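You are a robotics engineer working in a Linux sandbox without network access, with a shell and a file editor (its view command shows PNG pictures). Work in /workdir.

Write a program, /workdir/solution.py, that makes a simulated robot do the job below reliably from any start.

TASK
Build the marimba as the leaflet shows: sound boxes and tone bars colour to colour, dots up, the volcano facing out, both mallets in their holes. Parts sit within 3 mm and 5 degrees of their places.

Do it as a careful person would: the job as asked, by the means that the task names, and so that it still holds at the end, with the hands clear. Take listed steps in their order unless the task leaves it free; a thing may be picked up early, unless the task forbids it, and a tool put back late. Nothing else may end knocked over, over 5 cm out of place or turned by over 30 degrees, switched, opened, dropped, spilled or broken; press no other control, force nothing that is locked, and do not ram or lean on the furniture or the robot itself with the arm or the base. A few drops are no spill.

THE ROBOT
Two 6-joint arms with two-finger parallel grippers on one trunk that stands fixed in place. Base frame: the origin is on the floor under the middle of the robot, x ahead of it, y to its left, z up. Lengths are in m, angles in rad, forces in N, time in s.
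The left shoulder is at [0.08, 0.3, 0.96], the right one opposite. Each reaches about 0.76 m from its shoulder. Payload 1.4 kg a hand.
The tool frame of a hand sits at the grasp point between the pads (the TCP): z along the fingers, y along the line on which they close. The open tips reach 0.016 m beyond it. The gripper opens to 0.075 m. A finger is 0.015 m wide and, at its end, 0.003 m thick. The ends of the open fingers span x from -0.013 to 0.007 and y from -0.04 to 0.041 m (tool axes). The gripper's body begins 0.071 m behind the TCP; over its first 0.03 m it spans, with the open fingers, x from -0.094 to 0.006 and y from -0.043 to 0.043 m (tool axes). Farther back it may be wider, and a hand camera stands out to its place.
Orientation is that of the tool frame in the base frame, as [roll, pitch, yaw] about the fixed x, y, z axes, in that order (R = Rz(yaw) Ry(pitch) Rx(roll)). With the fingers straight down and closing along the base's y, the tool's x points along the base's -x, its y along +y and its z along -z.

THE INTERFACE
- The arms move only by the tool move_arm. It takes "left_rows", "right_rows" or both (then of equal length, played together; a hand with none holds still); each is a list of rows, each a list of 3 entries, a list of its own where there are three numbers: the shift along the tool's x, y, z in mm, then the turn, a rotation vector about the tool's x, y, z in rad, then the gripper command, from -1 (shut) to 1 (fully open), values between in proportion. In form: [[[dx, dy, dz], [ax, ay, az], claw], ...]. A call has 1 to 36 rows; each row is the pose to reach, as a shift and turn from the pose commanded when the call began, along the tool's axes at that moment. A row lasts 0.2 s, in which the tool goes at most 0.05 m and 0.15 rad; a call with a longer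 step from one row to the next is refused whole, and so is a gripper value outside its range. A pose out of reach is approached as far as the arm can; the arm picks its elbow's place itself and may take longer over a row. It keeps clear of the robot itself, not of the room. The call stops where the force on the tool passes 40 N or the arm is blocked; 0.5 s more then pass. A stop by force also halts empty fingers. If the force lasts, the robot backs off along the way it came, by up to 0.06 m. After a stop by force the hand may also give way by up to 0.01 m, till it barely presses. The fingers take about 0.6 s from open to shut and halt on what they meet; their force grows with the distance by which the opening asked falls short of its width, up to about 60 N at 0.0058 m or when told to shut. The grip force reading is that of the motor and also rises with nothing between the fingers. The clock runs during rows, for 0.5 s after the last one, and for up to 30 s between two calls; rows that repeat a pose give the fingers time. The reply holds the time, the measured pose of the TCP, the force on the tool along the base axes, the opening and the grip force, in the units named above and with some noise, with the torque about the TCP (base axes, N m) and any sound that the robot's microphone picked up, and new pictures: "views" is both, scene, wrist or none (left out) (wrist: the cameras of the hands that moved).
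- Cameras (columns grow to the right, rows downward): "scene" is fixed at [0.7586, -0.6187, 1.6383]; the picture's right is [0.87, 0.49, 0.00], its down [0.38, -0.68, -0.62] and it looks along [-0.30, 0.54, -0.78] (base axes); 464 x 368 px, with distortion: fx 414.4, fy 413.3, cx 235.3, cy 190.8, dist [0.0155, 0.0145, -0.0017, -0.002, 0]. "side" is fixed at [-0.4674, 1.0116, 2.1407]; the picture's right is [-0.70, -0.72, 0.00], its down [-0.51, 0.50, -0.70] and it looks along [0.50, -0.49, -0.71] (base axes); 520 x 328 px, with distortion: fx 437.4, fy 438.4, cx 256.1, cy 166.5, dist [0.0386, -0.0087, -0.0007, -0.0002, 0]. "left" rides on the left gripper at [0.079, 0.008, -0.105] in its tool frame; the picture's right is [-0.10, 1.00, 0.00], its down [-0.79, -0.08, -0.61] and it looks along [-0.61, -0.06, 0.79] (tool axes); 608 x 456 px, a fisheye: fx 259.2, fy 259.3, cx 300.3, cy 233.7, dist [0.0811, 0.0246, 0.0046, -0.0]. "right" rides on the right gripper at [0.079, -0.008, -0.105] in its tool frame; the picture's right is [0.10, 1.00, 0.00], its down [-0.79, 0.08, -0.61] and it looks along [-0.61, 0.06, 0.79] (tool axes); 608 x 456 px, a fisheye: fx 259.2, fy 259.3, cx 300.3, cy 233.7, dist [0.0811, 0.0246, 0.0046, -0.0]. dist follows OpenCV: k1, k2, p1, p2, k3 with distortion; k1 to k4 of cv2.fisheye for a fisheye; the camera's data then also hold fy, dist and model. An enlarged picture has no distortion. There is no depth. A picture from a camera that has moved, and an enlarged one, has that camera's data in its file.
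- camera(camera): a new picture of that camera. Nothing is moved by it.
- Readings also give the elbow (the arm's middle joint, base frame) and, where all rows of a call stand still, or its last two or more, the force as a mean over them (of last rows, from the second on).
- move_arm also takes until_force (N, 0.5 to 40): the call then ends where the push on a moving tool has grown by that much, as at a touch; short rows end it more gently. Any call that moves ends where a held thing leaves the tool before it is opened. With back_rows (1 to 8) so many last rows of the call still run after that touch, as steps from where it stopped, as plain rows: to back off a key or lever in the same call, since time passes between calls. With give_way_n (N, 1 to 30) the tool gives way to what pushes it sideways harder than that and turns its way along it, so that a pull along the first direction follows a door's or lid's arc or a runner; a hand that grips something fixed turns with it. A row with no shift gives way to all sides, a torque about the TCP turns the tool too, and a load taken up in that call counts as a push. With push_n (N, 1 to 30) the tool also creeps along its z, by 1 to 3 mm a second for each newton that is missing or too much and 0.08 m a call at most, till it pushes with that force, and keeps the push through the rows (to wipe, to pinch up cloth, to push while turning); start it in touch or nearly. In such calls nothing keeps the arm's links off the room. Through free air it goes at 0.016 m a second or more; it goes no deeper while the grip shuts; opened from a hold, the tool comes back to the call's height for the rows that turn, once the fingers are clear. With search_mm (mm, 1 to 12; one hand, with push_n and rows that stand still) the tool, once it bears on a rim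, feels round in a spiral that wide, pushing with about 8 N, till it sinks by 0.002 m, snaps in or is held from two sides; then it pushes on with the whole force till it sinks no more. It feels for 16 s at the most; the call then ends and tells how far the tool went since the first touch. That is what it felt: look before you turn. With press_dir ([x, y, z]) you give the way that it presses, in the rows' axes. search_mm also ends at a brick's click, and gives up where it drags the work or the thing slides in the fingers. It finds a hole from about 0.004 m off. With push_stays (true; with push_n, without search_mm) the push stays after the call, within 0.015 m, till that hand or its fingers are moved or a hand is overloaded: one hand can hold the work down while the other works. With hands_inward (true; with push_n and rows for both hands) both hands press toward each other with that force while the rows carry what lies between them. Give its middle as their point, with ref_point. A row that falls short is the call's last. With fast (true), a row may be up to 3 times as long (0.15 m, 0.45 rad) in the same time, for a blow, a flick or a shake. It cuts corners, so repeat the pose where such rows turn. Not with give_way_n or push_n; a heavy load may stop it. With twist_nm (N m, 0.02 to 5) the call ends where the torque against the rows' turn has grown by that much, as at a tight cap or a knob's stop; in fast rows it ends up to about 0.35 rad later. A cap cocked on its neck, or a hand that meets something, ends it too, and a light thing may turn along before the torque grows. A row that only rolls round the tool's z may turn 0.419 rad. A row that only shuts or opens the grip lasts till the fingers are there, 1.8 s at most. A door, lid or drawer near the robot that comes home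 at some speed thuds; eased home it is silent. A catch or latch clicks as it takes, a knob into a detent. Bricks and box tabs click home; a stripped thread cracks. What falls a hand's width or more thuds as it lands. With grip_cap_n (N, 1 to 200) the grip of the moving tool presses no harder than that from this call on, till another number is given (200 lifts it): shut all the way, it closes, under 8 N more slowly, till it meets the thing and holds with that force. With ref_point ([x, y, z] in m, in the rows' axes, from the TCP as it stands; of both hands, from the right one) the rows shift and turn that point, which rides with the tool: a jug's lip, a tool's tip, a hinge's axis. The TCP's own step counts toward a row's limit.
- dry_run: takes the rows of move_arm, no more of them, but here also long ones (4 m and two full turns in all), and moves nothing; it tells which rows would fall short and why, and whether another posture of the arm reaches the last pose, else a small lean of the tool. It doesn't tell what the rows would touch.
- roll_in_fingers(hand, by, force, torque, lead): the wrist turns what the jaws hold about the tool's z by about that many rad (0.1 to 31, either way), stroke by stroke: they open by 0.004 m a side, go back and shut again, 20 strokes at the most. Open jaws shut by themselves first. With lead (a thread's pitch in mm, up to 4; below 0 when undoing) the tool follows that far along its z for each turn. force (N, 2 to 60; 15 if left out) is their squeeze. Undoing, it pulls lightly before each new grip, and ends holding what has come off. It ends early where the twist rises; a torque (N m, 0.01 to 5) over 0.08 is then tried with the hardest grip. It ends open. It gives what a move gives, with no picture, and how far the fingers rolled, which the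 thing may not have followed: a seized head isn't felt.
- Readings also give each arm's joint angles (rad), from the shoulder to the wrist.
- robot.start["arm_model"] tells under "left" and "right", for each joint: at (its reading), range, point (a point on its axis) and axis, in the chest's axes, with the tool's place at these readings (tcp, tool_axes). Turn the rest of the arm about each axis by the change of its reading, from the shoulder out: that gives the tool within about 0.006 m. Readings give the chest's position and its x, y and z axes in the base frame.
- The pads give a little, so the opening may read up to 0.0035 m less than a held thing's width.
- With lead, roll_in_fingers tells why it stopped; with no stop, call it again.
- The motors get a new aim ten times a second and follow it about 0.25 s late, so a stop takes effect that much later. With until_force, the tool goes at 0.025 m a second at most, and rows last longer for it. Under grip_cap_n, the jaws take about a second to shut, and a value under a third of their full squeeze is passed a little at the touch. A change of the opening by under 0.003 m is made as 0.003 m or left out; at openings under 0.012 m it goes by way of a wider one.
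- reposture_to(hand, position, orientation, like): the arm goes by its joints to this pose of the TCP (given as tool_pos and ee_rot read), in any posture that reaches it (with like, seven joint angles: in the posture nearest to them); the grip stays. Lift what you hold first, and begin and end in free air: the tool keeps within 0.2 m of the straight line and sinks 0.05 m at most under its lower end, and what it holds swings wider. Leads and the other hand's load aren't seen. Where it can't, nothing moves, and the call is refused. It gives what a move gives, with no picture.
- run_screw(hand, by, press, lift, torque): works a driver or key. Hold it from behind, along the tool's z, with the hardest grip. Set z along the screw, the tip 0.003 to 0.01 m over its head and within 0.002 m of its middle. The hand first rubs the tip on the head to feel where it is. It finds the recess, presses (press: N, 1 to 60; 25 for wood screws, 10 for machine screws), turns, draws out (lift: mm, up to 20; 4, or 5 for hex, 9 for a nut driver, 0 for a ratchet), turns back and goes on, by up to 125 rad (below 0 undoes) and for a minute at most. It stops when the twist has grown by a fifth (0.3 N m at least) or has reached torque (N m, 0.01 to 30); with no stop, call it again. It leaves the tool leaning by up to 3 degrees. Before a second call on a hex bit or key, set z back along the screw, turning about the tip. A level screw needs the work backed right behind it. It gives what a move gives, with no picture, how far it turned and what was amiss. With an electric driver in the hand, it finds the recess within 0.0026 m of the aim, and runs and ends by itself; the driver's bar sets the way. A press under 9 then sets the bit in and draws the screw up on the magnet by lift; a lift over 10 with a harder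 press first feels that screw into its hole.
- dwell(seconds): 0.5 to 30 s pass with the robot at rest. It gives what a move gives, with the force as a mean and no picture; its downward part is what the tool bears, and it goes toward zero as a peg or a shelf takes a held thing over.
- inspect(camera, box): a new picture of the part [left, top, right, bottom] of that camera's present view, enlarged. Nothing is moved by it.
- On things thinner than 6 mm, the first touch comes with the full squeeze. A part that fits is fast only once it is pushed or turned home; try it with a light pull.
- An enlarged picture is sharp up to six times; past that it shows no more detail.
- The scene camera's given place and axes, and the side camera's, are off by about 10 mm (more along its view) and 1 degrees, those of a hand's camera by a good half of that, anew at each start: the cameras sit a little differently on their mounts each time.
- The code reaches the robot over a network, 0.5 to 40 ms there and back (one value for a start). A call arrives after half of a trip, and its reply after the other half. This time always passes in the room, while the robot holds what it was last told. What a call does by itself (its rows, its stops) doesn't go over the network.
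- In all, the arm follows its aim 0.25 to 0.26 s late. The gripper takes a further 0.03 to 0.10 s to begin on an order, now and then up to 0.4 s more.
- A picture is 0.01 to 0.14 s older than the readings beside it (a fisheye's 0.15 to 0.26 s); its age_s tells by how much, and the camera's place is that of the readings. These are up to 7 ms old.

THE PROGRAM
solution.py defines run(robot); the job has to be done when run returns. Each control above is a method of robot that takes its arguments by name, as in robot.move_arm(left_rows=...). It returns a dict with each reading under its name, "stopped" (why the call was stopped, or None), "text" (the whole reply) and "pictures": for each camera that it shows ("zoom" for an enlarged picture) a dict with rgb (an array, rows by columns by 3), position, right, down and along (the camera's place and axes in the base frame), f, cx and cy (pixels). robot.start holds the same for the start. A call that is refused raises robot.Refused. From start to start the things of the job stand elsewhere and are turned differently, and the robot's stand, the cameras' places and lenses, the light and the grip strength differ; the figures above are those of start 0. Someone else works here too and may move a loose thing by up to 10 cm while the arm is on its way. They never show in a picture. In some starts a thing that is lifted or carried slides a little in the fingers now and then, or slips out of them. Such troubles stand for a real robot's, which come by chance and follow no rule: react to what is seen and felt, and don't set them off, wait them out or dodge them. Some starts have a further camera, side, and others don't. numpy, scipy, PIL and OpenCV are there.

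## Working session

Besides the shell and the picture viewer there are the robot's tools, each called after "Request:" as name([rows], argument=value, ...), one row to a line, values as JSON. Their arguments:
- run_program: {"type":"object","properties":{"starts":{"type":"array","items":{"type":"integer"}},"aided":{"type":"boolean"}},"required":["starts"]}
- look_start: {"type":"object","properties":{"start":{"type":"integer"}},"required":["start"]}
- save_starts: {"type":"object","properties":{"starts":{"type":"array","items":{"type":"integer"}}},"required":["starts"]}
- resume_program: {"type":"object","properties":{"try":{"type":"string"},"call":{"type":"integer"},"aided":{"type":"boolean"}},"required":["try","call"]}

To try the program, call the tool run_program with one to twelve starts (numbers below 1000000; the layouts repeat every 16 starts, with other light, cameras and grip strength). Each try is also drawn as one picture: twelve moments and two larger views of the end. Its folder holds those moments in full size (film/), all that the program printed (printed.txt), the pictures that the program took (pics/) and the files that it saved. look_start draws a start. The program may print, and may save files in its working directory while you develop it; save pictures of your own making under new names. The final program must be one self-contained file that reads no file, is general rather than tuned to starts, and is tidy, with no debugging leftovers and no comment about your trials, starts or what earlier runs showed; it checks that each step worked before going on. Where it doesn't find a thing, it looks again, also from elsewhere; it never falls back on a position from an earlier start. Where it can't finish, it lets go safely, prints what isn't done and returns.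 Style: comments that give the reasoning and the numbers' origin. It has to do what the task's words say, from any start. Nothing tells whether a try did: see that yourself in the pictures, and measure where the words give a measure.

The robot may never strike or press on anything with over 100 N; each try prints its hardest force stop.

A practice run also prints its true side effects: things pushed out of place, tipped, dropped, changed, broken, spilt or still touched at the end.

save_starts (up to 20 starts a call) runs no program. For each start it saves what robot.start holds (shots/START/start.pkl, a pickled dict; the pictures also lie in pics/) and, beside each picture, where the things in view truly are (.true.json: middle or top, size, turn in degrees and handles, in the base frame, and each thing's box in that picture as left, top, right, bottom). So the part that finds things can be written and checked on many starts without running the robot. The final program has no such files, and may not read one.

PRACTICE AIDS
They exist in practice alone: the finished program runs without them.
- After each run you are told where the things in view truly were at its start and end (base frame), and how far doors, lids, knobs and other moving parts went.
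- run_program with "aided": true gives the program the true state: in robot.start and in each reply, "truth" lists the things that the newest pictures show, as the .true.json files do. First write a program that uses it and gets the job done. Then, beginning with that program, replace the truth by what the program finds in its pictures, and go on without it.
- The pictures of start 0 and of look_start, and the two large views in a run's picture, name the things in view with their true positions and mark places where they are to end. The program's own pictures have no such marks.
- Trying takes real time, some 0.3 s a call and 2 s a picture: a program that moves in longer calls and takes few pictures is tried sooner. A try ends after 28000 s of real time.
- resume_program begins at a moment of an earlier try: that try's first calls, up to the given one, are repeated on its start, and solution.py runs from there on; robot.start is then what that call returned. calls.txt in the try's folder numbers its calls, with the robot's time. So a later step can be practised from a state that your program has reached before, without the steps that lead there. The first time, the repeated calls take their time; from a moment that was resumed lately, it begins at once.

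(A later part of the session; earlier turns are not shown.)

```bash
cd /workdir; cat src/i_*.py
```

```text
# ======================================================================================
# What the hands do: take a part, and put it somewhere
# ======================================================================================

# How much wider than a part the jaws may be to take it, and to let it go.
TAKING_SLACKS, LEAVING_SLACKS = MM * np.array([5, 8, 12, 18]), MM * np.array([4, 6, 9, 12])
FINGERTIPS = MM * np.array([[0, -15, 9], [0, 15, 9]])
HOVER, LEANS = 6 * MM, np.array([0, -0.15, 0.15, -0.3, 0.3])


def tool_of(stop):
    return stop.pose @ stop.grasp.T[0] @ stop.grasp.lean[0]


def along(way, distance):
    return shift(way.direction * distance)


def stops_to_take(world, arm, thing, grasps, other=None):
    space = world.space(arm, [thing], other)
    return Stops(space, thing.shape, thing.T[None], grasps, TAKING_SLACKS, lifts=not world.holder(thing))


def take(world, thing, stop):
    world.park(world.other(stop.arm))
    stop = reach_round(world, thing, stop)
    stop.arm.glide(along(stop.loaded_way, stop.loaded_way.length) @ stop.arm.tool, 0.012)
    check_hold(world, stop.arm)


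def reach_round(world, thing, stop):
    """Come in by the stop's way, looking afresh at each halt, and close the jaws."""
    arm, way, world.attempt = stop.arm, stop.empty_way, (thing, stop.grasp.T[0])
    world.travel(arm, arm.solve(along(way, way.length) @ tool_of(stop))[0], stop.opening)
    world.look(arm, [thing])
    planned, stop = stop, stops_to_take(world, arm, thing, stop.grasp).best()
    if not stop or thing.away_from(planned.pose) > 15 * MM:
        world.attempt = None
        raise Setback(f"from close by the {thing.name} lies otherwise")
    if stop.empty_way.direction @ way.direction < 0.99:
        world.travel(arm, arm.solve(along(stop.empty_way, stop.empty_way.length) @ tool_of(stop))[0], stop.opening)
    way = stop.empty_way
    top, hover = along(way, way.length) @ tool_of(stop), along(way, min(way.narrow + HOVER, way.length))
    try:
        if gap(arm.tool, hover @ tool_of(stop))[0] > 15 * MM:
            arm.glide(hover @ tool_of(stop), opening=stop.opening)
            world.look(arm, [thing])
            stop = stop._replace(pose=thing.T)
        tool = tool_of(stop)
        here = along(way, (arm.tool - tool)[:3, 3] @ way.direction) @ tool
        arm.settle(here, FINGERTIPS, MM + stop.room / 4, way.direction)
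        arm.glide(tool, opening=stop.opening)
        miss = arm.settle(tool, FINGERTIPS, 1.5 * MM, tries=2)
        TRACE('reached', arm, thing, stop, miss)
        if miss > 5 * MM:
            raise Setback(f"the fingers don't get round the {thing.name}")
        close_on(world, arm, thing, stop)
    except Setback:
        thing.doubt = 4 * MM
        arm.grip(stop.opening)
        arm.glide(top)
        raise
    return stop


def close_on(world, arm, thing, stop):
    """The pads bring the part into line, so it can differ from the plan only in their plane.
    They give a little, and a part that has yet to turn into line reads wider."""
    width, leaning = stop.grasp.width[0], gap(np.eye(4), stop.grasp.lean[0])[1]
    off = twist_between(np.eye(4), inv(arm.tool) @ tool_of(stop)) * [1, 0, 1, 0, 1, 0]
    arm.grip(0)
    TRACE('closed', arm, thing, width)
    if not -4 * MM < arm.width - width < 2.5 * MM + 0.03 * leaning:
        raise Setback(f"the jaws don't hold the {thing.name} as planned")
    world.other(arm).held = None if world.holder(thing) else world.other(arm).held
    arm.held, arm.hold, thing.doubt = thing, twist_pose(off) @ inv(stop.grasp.T[0]), 2 * MM
    arm.carry_along()
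    world.seated.discard(thing.name)


def check_hold(world, arm, also=(), close_up=None):
    if arm.width < 3 * MM:
        raise Setback(f"the {arm.held.name} slipped out of the fingers")
    world.look(arm, [arm.held, *also], close_up)


def present_grasp(arm):
    return Grasps(inv(arm.hold)[None], [arm.width + 1.5 * MM], [0.0])


Berth = collections.namedtuple("Berth", "base poses drops prices entry")


def seat_of(world, name):
    """Where a part may be let go, in the frame's axes: at its seat or so little above that it only slides home.
    `entry` is how far above the seat it enters what guides it."""
    shape, turns = PARTS[name][0], np.array([0, np.pi])
    if name in BOX_NAMES:
        entry, drops = box_length(BOX_NAMES.index(name)) - 20, np.array([3, 8, 15, 24, 34])
    elif name in BAR_NAMES:
        entry, drops = PIN_TOP - RAIL, np.array([2, 6, 10])
    elif name in MALLET_NAMES:
        entry, drops, turns = DECK - MALLET_FOOT, np.array([4, 16, 30]), np.arange(0, 360, 20) * DEG
    else:
        entry, drops, turns = DECK - SILL, np.array([3, 12, 24]), np.zeros(1)
    drop, turn = grid(drops * MM, turns).T
    return Berth(world["frame"], shift(np.outer(drop, UP)) @ SEATS[name] @ pose(rz(turn)), drop, drop / 0.02, entry * MM)


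def stops_to_put(world, arm, thing, berth, grasps, other=None):
    space = world.space(arm, [thing], other)
    return Stops(space, thing.shape, berth.base.T @ berth.poses, grasps, LEAVING_SLACKS, berth.prices)


def put(world, arm, berth):
    """Bring the held part over its berth, line it up by sight, lower it and let go."""
    thing, base, world.attempt = arm.held, berth.base, (arm.held, inv(arm.hold))
    world.park(world.other(arm))

    def plan():
        stop = stops_to_put(world, arm, thing, berth, present_grasp(arm)).best()
        if not stop:
            raise Setback(f"the {thing.name} can't be put in as it lies in the hand")
        chosen = np.abs(base.T @ berth.poses - stop.pose).sum((1, 2)).argmin()
        return stop, berth.poses[chosen], berth.entry - berth.drops[chosen]

    def tool_over(height):
        return shift(height * UP) @ base.T @ goal @ inv(arm.hold)

    stop, goal, entry = plan()
    world.travel(arm, arm.solve(tool_over(stop.loaded_way.length))[0])
    check_hold(world, arm, [base])
    stop, goal, entry = plan()
    if gap(arm.tool, tool_over(stop.loaded_way.length))[0] > 20 * MM:
        world.travel(arm, arm.solve(tool_over(stop.loaded_way.length))[0])
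    corners = carry(goal, thing.shape.hull)
    foot = thing.shape.hull[corners[:, 2] < corners[:, 2].min() + 0.5 * MM]
    foot = foot.mean(0) + 0.6 * (foot - foot.mean(0))
    for attempt in range(4):
        arm.glide(tool_over(entry + HOVER + 2 * MM))
        # The last stretch is made by the shoulder alone, since joints that start together don't keep step.
        for _ in range(3):
            check_hold(world, arm, [base], spot(thing.T, foot.mean(0)))
            touching = arm.solve(tool_over(entry))[0]
            stroke = np.eye(6)[1] * HOVER / norm(spot(thing.T, foot.mean(0))[:2] - (0.08, -0.3 * arm.side))
            ready, before = arm.tool_at(touching - stroke), arm.tool
            miss = arm.settle(ready, carry(arm.hold, foot), 0.4 * MM, unit((tool_over(entry) - ready)[:3, 3]))
            TRACE('lined', arm, thing, miss, gap(arm.tool, before)[0])
            if gap(arm.tool, before)[0] < 1.5 * MM:
                break
        down = arm.q + np.eye(6)[1] * (touching[1] - arm.q[1]) + stroke * min(entry / HOVER, 1.3)
        arm.follow(np.linspace(arm.q, down, 4)[1:])
        TRACE('stroke', arm, thing, down - arm.q)
        arm.glide(tool_over(0))
        check_hold(world, arm, [base], thing.centre)
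        off = carry(inv(base.T) @ thing.T, foot) - carry(goal, foot)
        TRACE('lowered', arm, thing, off)
        if off[:, 2].max() < min(entry / 2, 12 * MM) and norm(off[:, :2]).max() < 5 * MM:
            break
    else:
        arm.glide(tool_over(stop.loaded_way.length))
        raise Setback(f"the {thing.name} won't go in")
    arm.grip(stop.opening)
    arm.held, thing.T, thing.doubt, base.doubt = None, shift(-(berth.entry - entry) * UP) @ base.T @ goal, 2 * MM, MM
    arm.glide(along(stop.empty_way, stop.empty_way.length) @ arm.tool, 0.01)
    world.look(arm, [thing, base], thing.centre)
    TRACE('put', thing, base.T @ SEATS[thing.name])
    if not world.is_home(thing.name):
        raise Setback(f"the {thing.name} hasn't gone home")
    world.seated.add(thing.name)


def lay_down(world, arm):
    """Lay the held part where the table is clear and it is easy to take again, a bar with its dot up."""
    thing, shape, grasp, space = arm.held, arm.held.shape, present_grasp(arm), world.space(arm, other=HOME)
    world.park(world.other(arm))
    lying = np.array([Rotation.align_vectors([-UP], [side])[0].as_matrix() for side in shape.sides])
    places = grid(np.arange(space.edge + 0.09, 0.62, 0.03), -arm.side * np.arange(0, 0.58, 0.03), [0])
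    poses = pose((rz(np.arange(12) * 30 * DEG)[:, None] @ lying).reshape(-1, 3, 3), places[:, None]).reshape(-1, 4, 4)
    poses = poses @ shift(-shape.middle)
    poses[:, 2, 3] += TABLE_TOP - carry(poses, shape.hull)[..., 2].min(1)
    poses = poses[arm.solve(shift(0.02 * UP) @ poses @ grasp.T)[1] > 0]
    room, (x, y, _) = clearance(blocks_at(shape.blocks, poses), space.fixed, 0.05), spot(poses, shape.middle).T
    prices = 5 * (1 - room / 0.05) ** 2 + np.hypot(x - 0.4, np.abs(y) - 0.4) / 0.2 + (shape in BARS) * 2 * (1 - poses[:, 2, 2])
    for drop in MM * np.array([2, 12, 25, 45]):
        stop = Stops(space, shape, shift(drop * UP) @ poses[room > 0.01], grasp, TAKING_SLACKS, prices[room > 0.01]).best()
        if stop:
            break
    else:
        raise Setback(f"there is no room to lay the {thing.name} down")
    world.travel(arm, arm.solve(along(stop.loaded_way, stop.loaded_way.length) @ tool_of(stop))[0])
    arm.glide(tool_of(stop))
    arm.grip(stop.opening)
    arm.held, thing.T, thing.doubt = None, shift(-drop * UP) @ stop.pose, 4 * MM + drop / 4
    arm.glide(along(stop.empty_way, stop.empty_way.length) @ arm.tool, 0.01)
    world.look(arm, [thing], thing.centre)


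# ---- from hand to hand

Meeting = collections.namedtuple("Meeting", "giver q grasp cost")


@functools.cache
def offers(side):
    """Poses of the tool that an arm holds with ease in the space over the table that both arms reach."""
    rng, count = np.random.default_rng(0), 60000
    T = pose(Rotation.random(count, rng).as_matrix(), rng.uniform((0.25, -0.14, 0.88), (0.5, 0.14, 1.1), (count, 3)))
    q = joints_for(side, T)
    return T[(np.minimum(q - LOWEST, HIGHEST - q).min(-1) > 0.1) & (T[:, 2, 2] < 0)]


def crowding(grasp, others):
    """A price for how near two hands, their jaws a little open, come to each other on one part."""
    room = clearance(hand_blocks(others.T, others.width + 14 * MM), hand_blocks(grasp.T[0], grasp.width[0] + 10 * MM),
                     0.016, PADS[:HAND_BLOCKS])
    return np.where(room > 4 * MM, 2 * (1 - room / 0.016) ** 2, np.inf)


def meeting(world, giver, thing, given, taken):
    """Where an arm can hold out a part so that the other can take it, and both can draw back; low, in case it drops."""
    arms, tools = (giver, world.other(giver)), offers(giver.side)
    tools = np.array([tools, tools @ inv(given.T[0]) @ taken.T[0]])
    tools = tools[:, (arms[1].solve(tools[1])[1] > 0.04) & (tools[1, :, 2, 2] < 0.05)]
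    solved = [arm.solve(np.array([own, own @ shift((0, 0, -0.05)), shift(0.025 * UP) @ own])) for arm, own in zip(arms, tools)]
    cost = (tools[0, :, 2, 3] - 0.88) / 0.2 + sum(np.where(margin.min(0) > 0.03, strain(q, margin).mean(0), np.inf) for q, margin in solved)
    order = np.argsort(cost)[:min(np.isfinite(cost).sum(), 60)]
    if not len(order):
        return None
    (q, p), widths = (q[:2, order] for q, _ in solved), (given.width[0] + 10 * MM, taken.width[0] + 14 * MM)
    spaces = [world.space(arm, [thing], HOME) for arm in arms]
    room = [space.room(k, width, 0.03) for space, own, width in zip(spaces, (q, p), widths) for k in own]
    room.append(spaces[0].load_room(q[0], (thing.shape, inv(given.T[0]))) * 2)
    blocks = [arm_blocks(arm, own[0], width) for arm, own, width in zip(arms, (q, p), widths)]
    room += [clearance(own[:, HAND_BLOCKS:], other, 0.03, PADS[HAND_BLOCKS:]) for own, other in (blocks, blocks[::-1])]
    room = np.min(room, 0)
    cost = np.where(room > 0.012, cost[order] + (1 - room / 0.03) ** 2, np.inf)
    return Meeting(giver, q[0, cost.argmin()], taken, cost.min()) if np.isfinite(cost.min()) else None


def hand_over(world, plan):
    giver, taker, thing = plan.giver, world.other(plan.giver), plan.giver.held
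    world.attempt = thing, plan.grasp.T[0]
    world.park(taker)
    world.travel(giver, plan.q)
    check_hold(world, giver)
    stop, opening = stops_to_take(world, taker, thing, plan.grasp).best(), giver.width + 12 * MM
    if not stop:
        raise Setback(f"the {taker.name} hand can't get at the {thing.name}")
    thing.doubt = 3 * MM
    reach_round(world, thing, stop)
    giver.grip(opening)
    way = world.space(giver, [thing]).way_out(giver.tool, opening, also=solid([thing]))
    giver.glide(along(way, way.length) @ giver.tool if way else giver.tool @ shift((0, 0, -0.04)), 0.01)
    world.park(giver)
    check_hold(world, taker)
```

```bash
cd /workdir; cat src/j_*.py; cat dev/kinsim.py dev/dbg.py dev/build.py
```

```text
# ======================================================================================
# Nudging: what the fingers can't get round is first dragged or pushed to where they can
# ======================================================================================

# Attitudes of the tool against the arm's plane: leaning outward, leaning sideways, and rolled.
STANCES = np.array([ry(-out) @ rx(aside) @ rz(roll) @ FINGERS_DOWN for out, aside, roll in
                    DEG * grid((-20, 0, 15, 28, 38, 46, 54, 62), (0, -18, 18, -36, 36), (0, -45, 45, -85, 85, -108, 108))])
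SHUT_TIPS = MM * grid((-4.6, 6), (-3, 3), [FINGER_TIP])
STROKES = MM * np.array([8, 16, 26, 38, 52, 68, 86, 106, 128])
# A press (N) that stands out from the joints' friction, and the share of a drag that a bar and other things follow.
PRESS, BAR_FOLLOWS, OTHER_FOLLOWS = 5, 0.5, 0.8

# The tool's pose at the start, the touched point in the thing's axes, its move, and the thing's pose after that.
Nudge = collections.namedtuple("Nudge", "arm tool point move press follows end")


def touches(group):
    """Free points near the middle and the ends of the top and side faces of the first of some things,
    in its own axes, with their normals. The frame is too heavy to be dragged by its top."""
    found, thing, shape = [], group[0], group[0].shape
    top, blocks = carry(thing.T, shape.hull)[:, 2].max(), shape.blocks[:2 if thing.name in PARTS else None]
    for block in blocks[np.ptp(blocks, axis=1).max(1) > 0.025].reshape(-1, 2, 2, 2, 3):
        for face in (block[0], block[1], block[:, 0], block[:, 1], block[:, :, 0], block[:, :, 1]):
            middle, spans = face.mean((0, 1)), [(face[1] - face[0]).mean(0) / 2, (face[:, 1] - face[:, 0]).mean(0) / 2]
            normal = unit(np.cross(*spans))
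            normal *= np.sign(normal @ (middle - block.mean((0, 1, 2))))
            long = max(spans, key=lambda span: norm(thing.T[:2, :3] @ span))
            for share in (0, -1, 1) if norm(thing.T[:2, :3] @ long) > 0.024 else (0,):
                point, rise = middle + share * (long - 0.009 * unit(long)), thing.T[2, :3] @ normal
                height = spot(thing.T, point)[2]
                if abs(rise) < 0.3 and height > TABLE_TOP + 5 * MM or shape is not FRAME and rise > 0.8 and height > top - 0.025:
                    found.append((point, normal))
    return [(point, normal) for point, normal in found
            if trace(spot(thing.T, point + 0.04 * normal), -(thing.T[:3, :3] @ normal)[None], group)[0][0] > 0.038]


def towed(thing, T, point, ways, lengths):
    """The poses (ways, lengths) of a thing whose point is moved in straight lines. It swings in behind
    that point like a trailer: at the rate at which the rubbing of all its underside is least."""
    hitch, outline = spot(T, point), carry(T, thing.shape.hull)[:, :2]
    lever = (spot(T, thing.shape.middle) - hitch) * [1, 1, 0]
    rate = norm(lever) / (lever @ lever + norm(outline - (hitch + lever)[:2]).max() ** 2)
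    before = np.arctan2(np.cross(-ways, lever)[:, 2], -ways @ lever)[:, None]
    turn = 2 * np.arctan(np.tan(before / 2) * np.exp(-rate * lengths)) - before
    return pose(rz(turn), hitch + ways[:, None] * lengths[:, None]) @ shift(-hitch) @ T


class Nudges:
    """A best-first search for strokes that bring a thing, and the things that ride on it, to a pose for which
    `worth` gives a finite price. An arm that holds a bar rakes with its far end; others use their shut fingers."""

    def __init__(self, world, thing, worth, arms):
        self.world, self.thing, self.worth, group = world, thing, worth, world.group(thing)
        self.blocks = blocks_at(solid(group), inv(self.thing.T))
        self.spaces = [world.space(arm, group, HOME) for arm in arms]
        self.touches = touches(group)
        # Loose parts on the table may be shoved along, at a price, unless they lie near its edge.
        self.edge = world["table"].T[0, 3]
        others = [thing for thing in world.scene if thing not in group and not world.holder(thing)]
        loose = [thing for thing in others if thing.name in PARTS and thing.centre[2] < TABLE_TOP + 0.03
                 and thing.centre[0] > self.edge + 0.07]
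        self.firm, self.loose = solid([thing for thing in others if thing not in loose]), solid(loose + [world["trunk"]])

    def stances(self, space, T, point, normal):
        """The best few poses of the tool for touching a point, with their prices."""
        arm, place, side = space.arm, spot(T, point), T[:3, :3] @ normal * [1, 1, 0]
        R = rz(np.arctan2(place[1] + 0.3 * arm.side, place[0] - 0.06)) @ STANCES
        tips = (carry(arm.hold, arm.held.shape.hull) if arm.held else SHUT_TIPS) @ np.swapaxes(R, 1, 2)
        lowest = tips[..., 2].min(1, keepdims=True)
        weights = np.exp((lowest - tips[..., 2]) / (2 * MM))
        tools = pose(R, place - np.c_[np.einsum("nk,nkc->nc", weights, tips[..., :2]) / weights.sum(1)[:, None], lowest])
        own, pushes = blocks_at(self.blocks, T), norm(side) > 0.8
        q, margin = arm.solve(tools)
        tools = tools[margin > -0.2]
        if pushes:
            # The tip starts so far off the side that what is above it clears the thing's top edge.
            gaps = np.arange(6, 50, 5) * MM
            trials = (shift(np.outer(gaps, side))[:, None] @ tools).reshape(-1, 4, 4)
            front = blocks_at(arm.held.shape.blocks, trials @ arm.hold) if arm.held else hand_blocks(trials, 0.0)[:, :8]
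            clear = (clearance(front, own, 5 * MM) > 4 * MM).reshape(len(gaps), -1)
            tools = trials.reshape(len(gaps), -1, 4, 4)[clear.argmax(0), np.arange(len(tools))][clear.any(0)]
        elif arm.held:
            tools = tools[:0]
        q, margin = arm.solve(shift(np.outer([3 * MM, 30 * MM], UP))[:, None] @ tools)
        good = margin.min(0) > 0.02
        tools, q, margin = tools[good], q[:, good], margin[0, good]
        room = np.minimum(self.room(space, q[0], own), self.room(space, q[1]))
        prices = np.where(room > 0, tightness(room / 2) + strain(q[0], margin) + 0.7 * (1 + tools[:, 2, 2]), np.inf)
        chosen = assorted(tools, prices, 3)
        return tools[chosen], prices[chosen]

    @staticmethod
    def room(space, q, also=None):
        room = space.room(q, space.arm.width if space.arm.held else 0.0, 2 * ROOMY, also)
        return np.minimum(room, space.load_room(q, space.arm.load)) if space.arm.held and len(q) else room

    def strokes(self, T):
        """Every stroke that can be made with the thing at this pose, and its price."""
        at_first = [clearance(blocks_at(self.blocks, T[None]), blocks, MM)[0] for blocks in (self.firm, self.loose)]
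        nearest = min(spot(T, self.thing.shape.middle)[0] - MM, self.edge + 0.025)
        for point, normal in self.touches:
            stances = [(space, *self.stances(space, T, point, normal)) for space in self.spaces]
            if not any(len(tools) for _, tools, _ in stances):
                continue
            inward = -T[:3, :3] @ normal
            pushes = abs(inward[2]) < 0.6
            angles = (np.arctan2(inward[1], inward[0]) + np.array([0, -20, 20]) * DEG if pushes
                      else heading(self.world["rack" if "rack" in self.world.things else "frame"].T) + np.arange(16) * np.pi / 8)
            ways, follows = rz(angles)[..., 0], 1 if pushes else BAR_FOLLOWS if self.thing.shape in BARS else OTHER_FOLLOWS
            ends = towed(self.thing, T, point, ways, follows * STROKES)
            firm, loose = (np.maximum(min(first, 0) - clearance(blocks_at(self.blocks, ends.reshape(-1, 4, 4)), blocks, MM), 0)
                           .reshape(ends.shape[:2]) for first, blocks in zip(at_first, (self.firm, self.loose)))
            fine = (firm < 2.5 * MM) & (spot(ends, self.thing.shape.middle)[..., 0] > nearest)
            if pushes:
                fine &= (ends[..., :3, :3] @ -normal * ways[:, None]).sum(-1) > np.cos(35 * DEG)
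            else:
                below = spot(T, point) + ways[:, None] * (STROKES[:, None] + 4 * MM) - 4 * MM * UP
                below = np.einsum("wkij,wkj->wki", inv(ends)[..., :3, :3], below - ends[..., :3, 3])
                fine &= self.thing.shape.depth_inside(below.reshape(-1, 3)).reshape(fine.shape) > 0
            fine = np.logical_and.accumulate(fine, 1)
            price = 1 + 0.3 * pushes + STROKES / 0.15 + np.cumsum(np.minimum(loose / 0.01, 1), 1) * 0.6
            for space, tools, prices in stances:
                for tool, own_price in zip(tools, prices):
                    q, margin = space.arm.solve(shift(ways[:, None] * STROKES[:, None] + 3 * MM * UP) @ tool)
                    good, room = np.logical_and.accumulate(fine & (margin > 0.01), 1), np.zeros(fine.shape)
                    room[good] = self.room(space, q[good])
                    room = np.minimum.accumulate(room, 1)
                    for way, k in zip(*np.nonzero(room > 0)):
                        yield (price[way, k] + own_price + tightness(room[way, k]) / 2,
                               Nudge(space.arm, tool, point, ways[way] * STROKES[k], 0 if pushes else PRESS, follows, ends[way, k]))

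    def cell(self, T):
        turn = heading(T @ inv(self.thing.T)) * self.thing.shape.radius
        return tuple(np.round(np.append((spot(T, self.thing.shape.middle) - self.thing.centre)[:2], turn) / 0.009).astype(int))

    def first(self, rounds):
        """The first stroke of the cheapest series, or None. The search is drawn to the open table before each shoulder."""
        waiting, seen, opened, best = [(0.0, 0.0, self.thing.T, None)], {self.cell(self.thing.T)}, [], (np.inf, None)
        while waiting and len(opened) < rounds:
            _, spent, T, first = waiting.pop(0)
            marks = carry(T, self.thing.shape.hull)
            if spent + 2 > best[0] or any(norm(marks - other).max() < 0.025 for other in opened):
                continue
            opened.append(marks)
            strokes, fresh = list(self.strokes(T)), []
            if strokes and not first:
                shunned = self.world.shunning(self.thing, inv(T) @ np.array([nudge.tool for _, nudge in strokes]))
                strokes = [(price + extra, nudge) for (price, nudge), extra in zip(strokes, shunned)]
            for price, nudge in sorted(strokes, key=lambda stroke: stroke[0]):
                if self.cell(nudge.end) not in seen:
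                    seen.add(self.cell(nudge.end))
                    fresh.append((spent + price, nudge.end, first or nudge))
            for (total, end, start), worth in zip(fresh, self.worth(np.array([end for _, end, _ in fresh])) if fresh else ()):
                if total + worth < best[0]:
                    best = total + worth, start
                x, y, _ = spot(end, self.thing.shape.middle)
                waiting.append((total + np.hypot(x - 0.4, abs(y) - 0.4) / 0.04, total, end, start))
            waiting.sort(key=lambda entry: entry[0])
        TRACE('search', self.thing.name, len(opened), len(seen), round(best[0], 1))
        return best[1]


def nudge(world, thing, plan):
    """Come down on the thing or beside it, make the stroke, and find it again."""
    arm, planned = plan.arm, thing.T
    world.attempt = thing, inv(planned) @ plan.tool
    world.park(world.other(arm))
    world.travel(arm, arm.solve(shift(0.03 * UP) @ plan.tool)[0], None if arm.held else 0.0)
    world.look(arm, [thing] + [arm.held] * bool(arm.held), thing.centre)
    if thing.away_from(planned) > 10 * MM:
        raise Setback(f"the {thing.name} isn't quite where it was")
    tool = shift(spot(thing.T, plan.point) - spot(planned, plan.point)) @ plan.tool
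    arm.glide(shift(HOVER * UP) @ tool)
    arm.settle(tool, FINGERTIPS, 2 * MM, UP)
    arm.glide(tool)
    slack, before = 0 if plan.press else 6 * MM, thing.T
    went = arm.haul(plan.move + slack * unit(plan.move), plan.press)
    end = towed(thing, before, plan.point, unit(went[None]), plan.follows * np.array([max(norm(went) - slack, 0)]))[0, 0]
    for member in world.group(thing):
        member.T = end @ inv(before) @ member.T
    world.suspects.add(thing.name)
    arm.glide(shift(0.03 * UP - slack * unit(went)) @ arm.tool)
    world.track(thing, [world.picture(arm.name, PAST_FINGERS)] + world.close_ups(thing.centre, thing.shape.radius + 0.06),
                norm(went) / 3 + 0.01)
    world.look(arm, [thing], thing.centre)
    TRACE('nudged', thing, before, plan.end)
    if thing.away_from(before) < 0.3 * norm(carry(plan.end, thing.shape.hull) - carry(planned, thing.shape.hull)).max():
        raise Setback(f"the {thing.name} hardly moved")


def grasp_prices(world, lead, shape, poses, slacks, without=()):
    """A function that tells, for poses of `lead`, the price of the best grasp on a part that goes along
    with it from one of `poses`. Only some of the grasps are tried that the things in between leave free."""
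    grasps, group = grasps_of(shape).leaning(LEANS[:3]), world.group(lead)
    tools = (poses[:, None] @ (grasps.T @ grasps.lean)).reshape(-1, 4, 4)
    steep = np.nonzero(tools[:, 2, 2] < -0.4)[0]
    tools, grasps = tools[steep], grasps[steep % len(grasps)]
    blocks = hand_blocks(tools, grasps.width + slacks[0])
    room = (blocks[..., 2].min(-1) - TABLE_TOP - PADS[:HAND_BLOCKS]).min(-1)
    around = [thing for thing in group if thing.shape is not shape]
    if around:
        room[room > 0] = clearance(blocks[room > 0], solid(around), ROOMY, PADS[:HAND_BLOCKS])
    chosen = assorted(tools, np.where(room > 0, grasps.cost + tightness(room), np.inf), 110)
    grasps = Grasps(inv(lead.T) @ tools[chosen], grasps.width[chosen], (grasps.cost + bool(around) * tightness(room))[chosen])
    spaces = [world.space(arm, group + list(without), HOME) for arm in world.arms.values()]

    def prices(leads):
        least = np.full(len(leads), np.inf)
        for stops in (Stops(space, shape, leads, grasps, slacks[[0, 2]]) for space in spaces):
            np.minimum.at(least, stops.place, stops.cost)
        return least

    return prices
"offline run of the job's logic with a perfect robot and no pictures"
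from d2 import *
import traceback
L=lib.__dict__;OUT=[];T0=time.time();ROWS=[0]
def tr(kind,*A):
    if kind=='do':
        what,t,p=A;n=t.name.replace(' box','B').replace(' bar','b').replace(' mallet','M')
        if what=='take': OUT.append(f'| {n} {p.start.arm.name[0].upper()}{p.cost:.1f}')
        elif what=='held': OUT.append('lay' if not p else 'H' if p.meetings else f'p{p.cost:.1f}')
        elif what=='aside': OUT.append(f'| ASIDE {n}')
        else: OUT.append(f'| {"drag" if p.press else "push"}{"*" if p.arm.held else ""} {n} {p.arm.name[0].upper()}({p.move[0]*1000:.0f},{p.move[1]*1000:.0f})')
    elif kind=='search' and (A[1]>4 or not np.isfinite(A[3])): OUT.append(f'<{A[0]} {A[1]} {A[3]}>')
L['TRACE']=tr
def follow(s,path,opening=None,rest=1,force=0):
    ROWS[0]+=len(path)+3.5;s.lash=np.zeros(6);m=path[-1]
    for _ in range(3): m=path[-1]-s.give(m,s.lash,s.errors)
    s.motors=m
    if opening is not None and not s.held: s.width=s.opening=float(opening)
    s.carry_along()
def grip(s,o): s.opening=s.width=o if o else s.want-1.5*MM
def haul(s,move,press): s.follow([s.solve(shift(move)@s.tool)[0]]);return move
Arm.follow=follow;Arm.grip=grip;Arm.haul=haul;Arm.settle=lambda s,goal,*a,**k:(s.follow([s.solve(goal)[0]]) if len(a)<3 else 0,0)[1]
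_close=close_on
def close(w,arm,t,stop): arm.want=stop.grasp.width[0];_close(w,arm,t,stop)
L['close_on']=close
def look(s,arm,wanted=(),close_up=None): s.suspects.clear();return []
World.look=look;World.track=lambda *a:0;World.picture=lambda *a:0;World.close_ups=lambda *a:[]
def simulate(s):
    global T0
    OUT.clear();ROWS[0]=0;T0=time.time();w,_=restore(s,False);job=Job(w.robot);job.world=w
    for a in w.arms.values(): a.follow([HOME],.075)
    bad=0
    for k in range(130):
        try:
            w.attempt=None
            if not job.step(): break
        except Setback as e:
            OUT.append(f'!!{e}');bad+=1
            if w.attempt: w.failures.append(w.attempt)
            if bad>4 or "can't be reached" in str(e): break
        except Exception: traceback.print_exc();break
    print(f'L{s} seated {len(w.seated)} {time.time()-T0:.0f}s sim {ROWS[0]*.2:.0f}s',' '.join(OUT),flush=True);pickle.dump({n:t.T for n,t in w.things.items()},open(f'/tmp/end{s}.pkl','wb'));return job
if __name__=='__main__':
    for s in map(int,sys.argv[1:]): simulate(s)
import pickle,time,os,sys
np.set_printoptions(precision=1,suppress=True,linewidth=200)
class Spy:
    def __init__(s,robot,n=0): s.r=robot;s.log=[];s.start=robot.start;s.Refused=robot.Refused;s.n=n;s.t=0;s.t0=time.time()
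    def __getattr__(s,n):
        if n.startswith('__'): raise AttributeError(n)
        def call(**kw):
            r=getattr(s.r,n)(**kw);s.n+=1;s.t=r.get('t',s.t);return r
        return call
SPY=None;LOG=[];MOVES=[];NLOOK=[0];STATE={}
def say(*a):
    LOG.append(f'[{SPY.n} t{SPY.t:.0f} r{time.time()-SPY.t0:.0f}] '+' '.join(map(str,a)))
    with open('log.txt','a') as f: f.write(LOG[-1]+'\n')
def _overlay(view,sought,scene):
    im=view.raw[:,:,::-1].copy();e=Edges(view,sought,scene,spacing=4,most=900)
    if len(e):
        for u,s,p in zip(e.pixels,e.agreement(),e.plain): im[int(round(u[1])),int(round(u[0]))]=(0,255,0) if s>.5 else (255,128,0) if p else (255,0,255)
    return im
def TRACE(kind,*A):
    if kind=='look':
        arm,views,sought,scores,eye,own=A
        say('look',arm.name[0],len(views),'eye',(eye.basis@eye.moved)*1000,'; '.join(f'{t.name} {s:.2f}/{c:.0f}'+(f' {norm((own[t].basis@own[t].moved)[:3])*1000:.1f}' if t in own else '') for t,(s,c) in scores.items() if s<.55 and c>25 or t is arm.held or t.name=='frame'))
        os.makedirs('looks',exist_ok=True);pickle.dump(({n:t.T for n,t in STATE['w'].things.items()},[(v.camera,v.T,v.f,v.centre,[l.T for l in v.riders],[l.T for l in v.others],v.raw[::40,::40].sum()) for v in views],STATE['w'].gains),open(f'looks/{SPY.n:04d}.pkl','wb'));ims=[_overlay(v,sought,STATE['w'].scene) for v in views];H=max(i.shape[0] for i in ims)
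        cv2.imwrite(f'looks/{SPY.n:04d}.jpg',np.hstack([np.pad(i,((0,H-i.shape[0]),(0,0),(0,0))) for i in ims]),[1,92,cv2.IMWRITE_JPEG_SAMPLING_FACTOR,cv2.IMWRITE_JPEG_SAMPLING_FACTOR_444])
    elif kind=='reached':
        arm,thing,stop,miss=A;say('reached',thing.name,f'miss {miss*1000:.1f} room {stop.room*1000:.1f} open {stop.opening*1000:.0f}','off(tool)',(inv(tool_of(stop))@arm.tool)[:3,3]*1000,'q',np.round(arm.q,2).tolist())
    elif kind=='closed': say('closed',f'{A[0].width*1000:.1f}/{A[2]*1000:.1f}')
    elif kind=='lined': say('lined',f'miss {A[2]*1000:.1f} moved {A[3]*1000:.1f}')
    elif kind=='stroke': say('stroke short',A[2]*1000)
    elif kind=='lowered': say('lowered',A[2].mean(0)*1000,f'zmax {A[2][:,2].max()*1000:.1f}')
    elif kind in('part','fingers'): pass
    else: say(kind,*A)
_send=Arm.send
def send(s,aims,opening=None,**o):
    m0,a0=s.motors.copy(),s.aim.copy()
    try: return _send(s,aims,opening,**o)
    finally: MOVES.append((SPY.n,s.side,m0,a0,np.array(aims),s.motors.copy(),bool(s.held),sys._getframe(1).f_code.co_name))
Arm.send=send
def shape_names(): return dict(frame=FRAME,rack=RACK,table=TABLE,leaflet=LEAFLET,stand=STAND,trunk=TRUNK,**{n:p[0] for n,p in PARTS.items()})
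def checkpoint(w,tag=''):
    d=dict(n=SPY.n,things={n:(t.T,t.doubt) for n,t in w.things.items()},arms={n:{k:(v.name if k=='held' and v else v) for k,v in a.__dict__.items() if k!='robot'} for n,a in w.arms.items()},
           rest={k:v for k,v in w.__dict__.items() if k not in('robot','arms','things')},start={**SPY.start,'pictures':{k:{**p,'rgb':cv2.imencode('.jpg',p['rgb'])[1]} for k,p in SPY.start['pictures'].items()}})
    os.makedirs('ck',exist_ok=True);pickle.dump(d,open(f'ck/{SPY.n:04d}.pkl','wb'));pickle.dump(MOVES,open('moves.pkl','wb'));say('checkpoint',tag)
def load_world(path,robot):
    d=pickle.load(open(path,'rb'));robot.start=d['start'];robot.n=d['n']
    for p in robot.start['pictures'].values(): p['rgb']=cv2.imdecode(p['rgb'],1)
    w=World(robot);SH=shape_names();w.things={}
    for n,(T,doubt) in d['things'].items(): w.things[n]=Thing(n,SH[n],T);w.things[n].doubt=doubt
    w.__dict__.update(d['rest'])
    for n,a in w.arms.items():
        a.__dict__.update(d['arms'][n]);a.held=w.things[a.held] if a.held else None
    return w
def begin(robot,resume=None):
    global SPY
    SPY=Spy(robot)
    if resume: w=STATE['w']=load_world(resume,SPY);return w
    w=STATE['w']=World(SPY)
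    for a in w.arms.values():
        if a.tool[2,3]<1.0: a.follow(np.clip(a.solve(shift(np.outer(np.linspace(0,1.02-a.tool[2,3],6)[1:],UP))@a.tool)[0],a.lowest,a.highest))
    w.take_stock(w.survey(w.arms.values()));checkpoint(w,'stock');return w
import sys,glob,os
# usage: build.py LETTERS [extra files]
parts=[open(f).read().rstrip() for f in sorted(glob.glob('/workdir/src/*.py')) if sys.argv[1]=='all' or os.path.basename(f)[0] in sys.argv[1]]
parts+=[open(f).read().rstrip() for f in sys.argv[2:]]
open('/workdir/solution.py','w').write('\n\n\n'.join(parts)+'\n')
```

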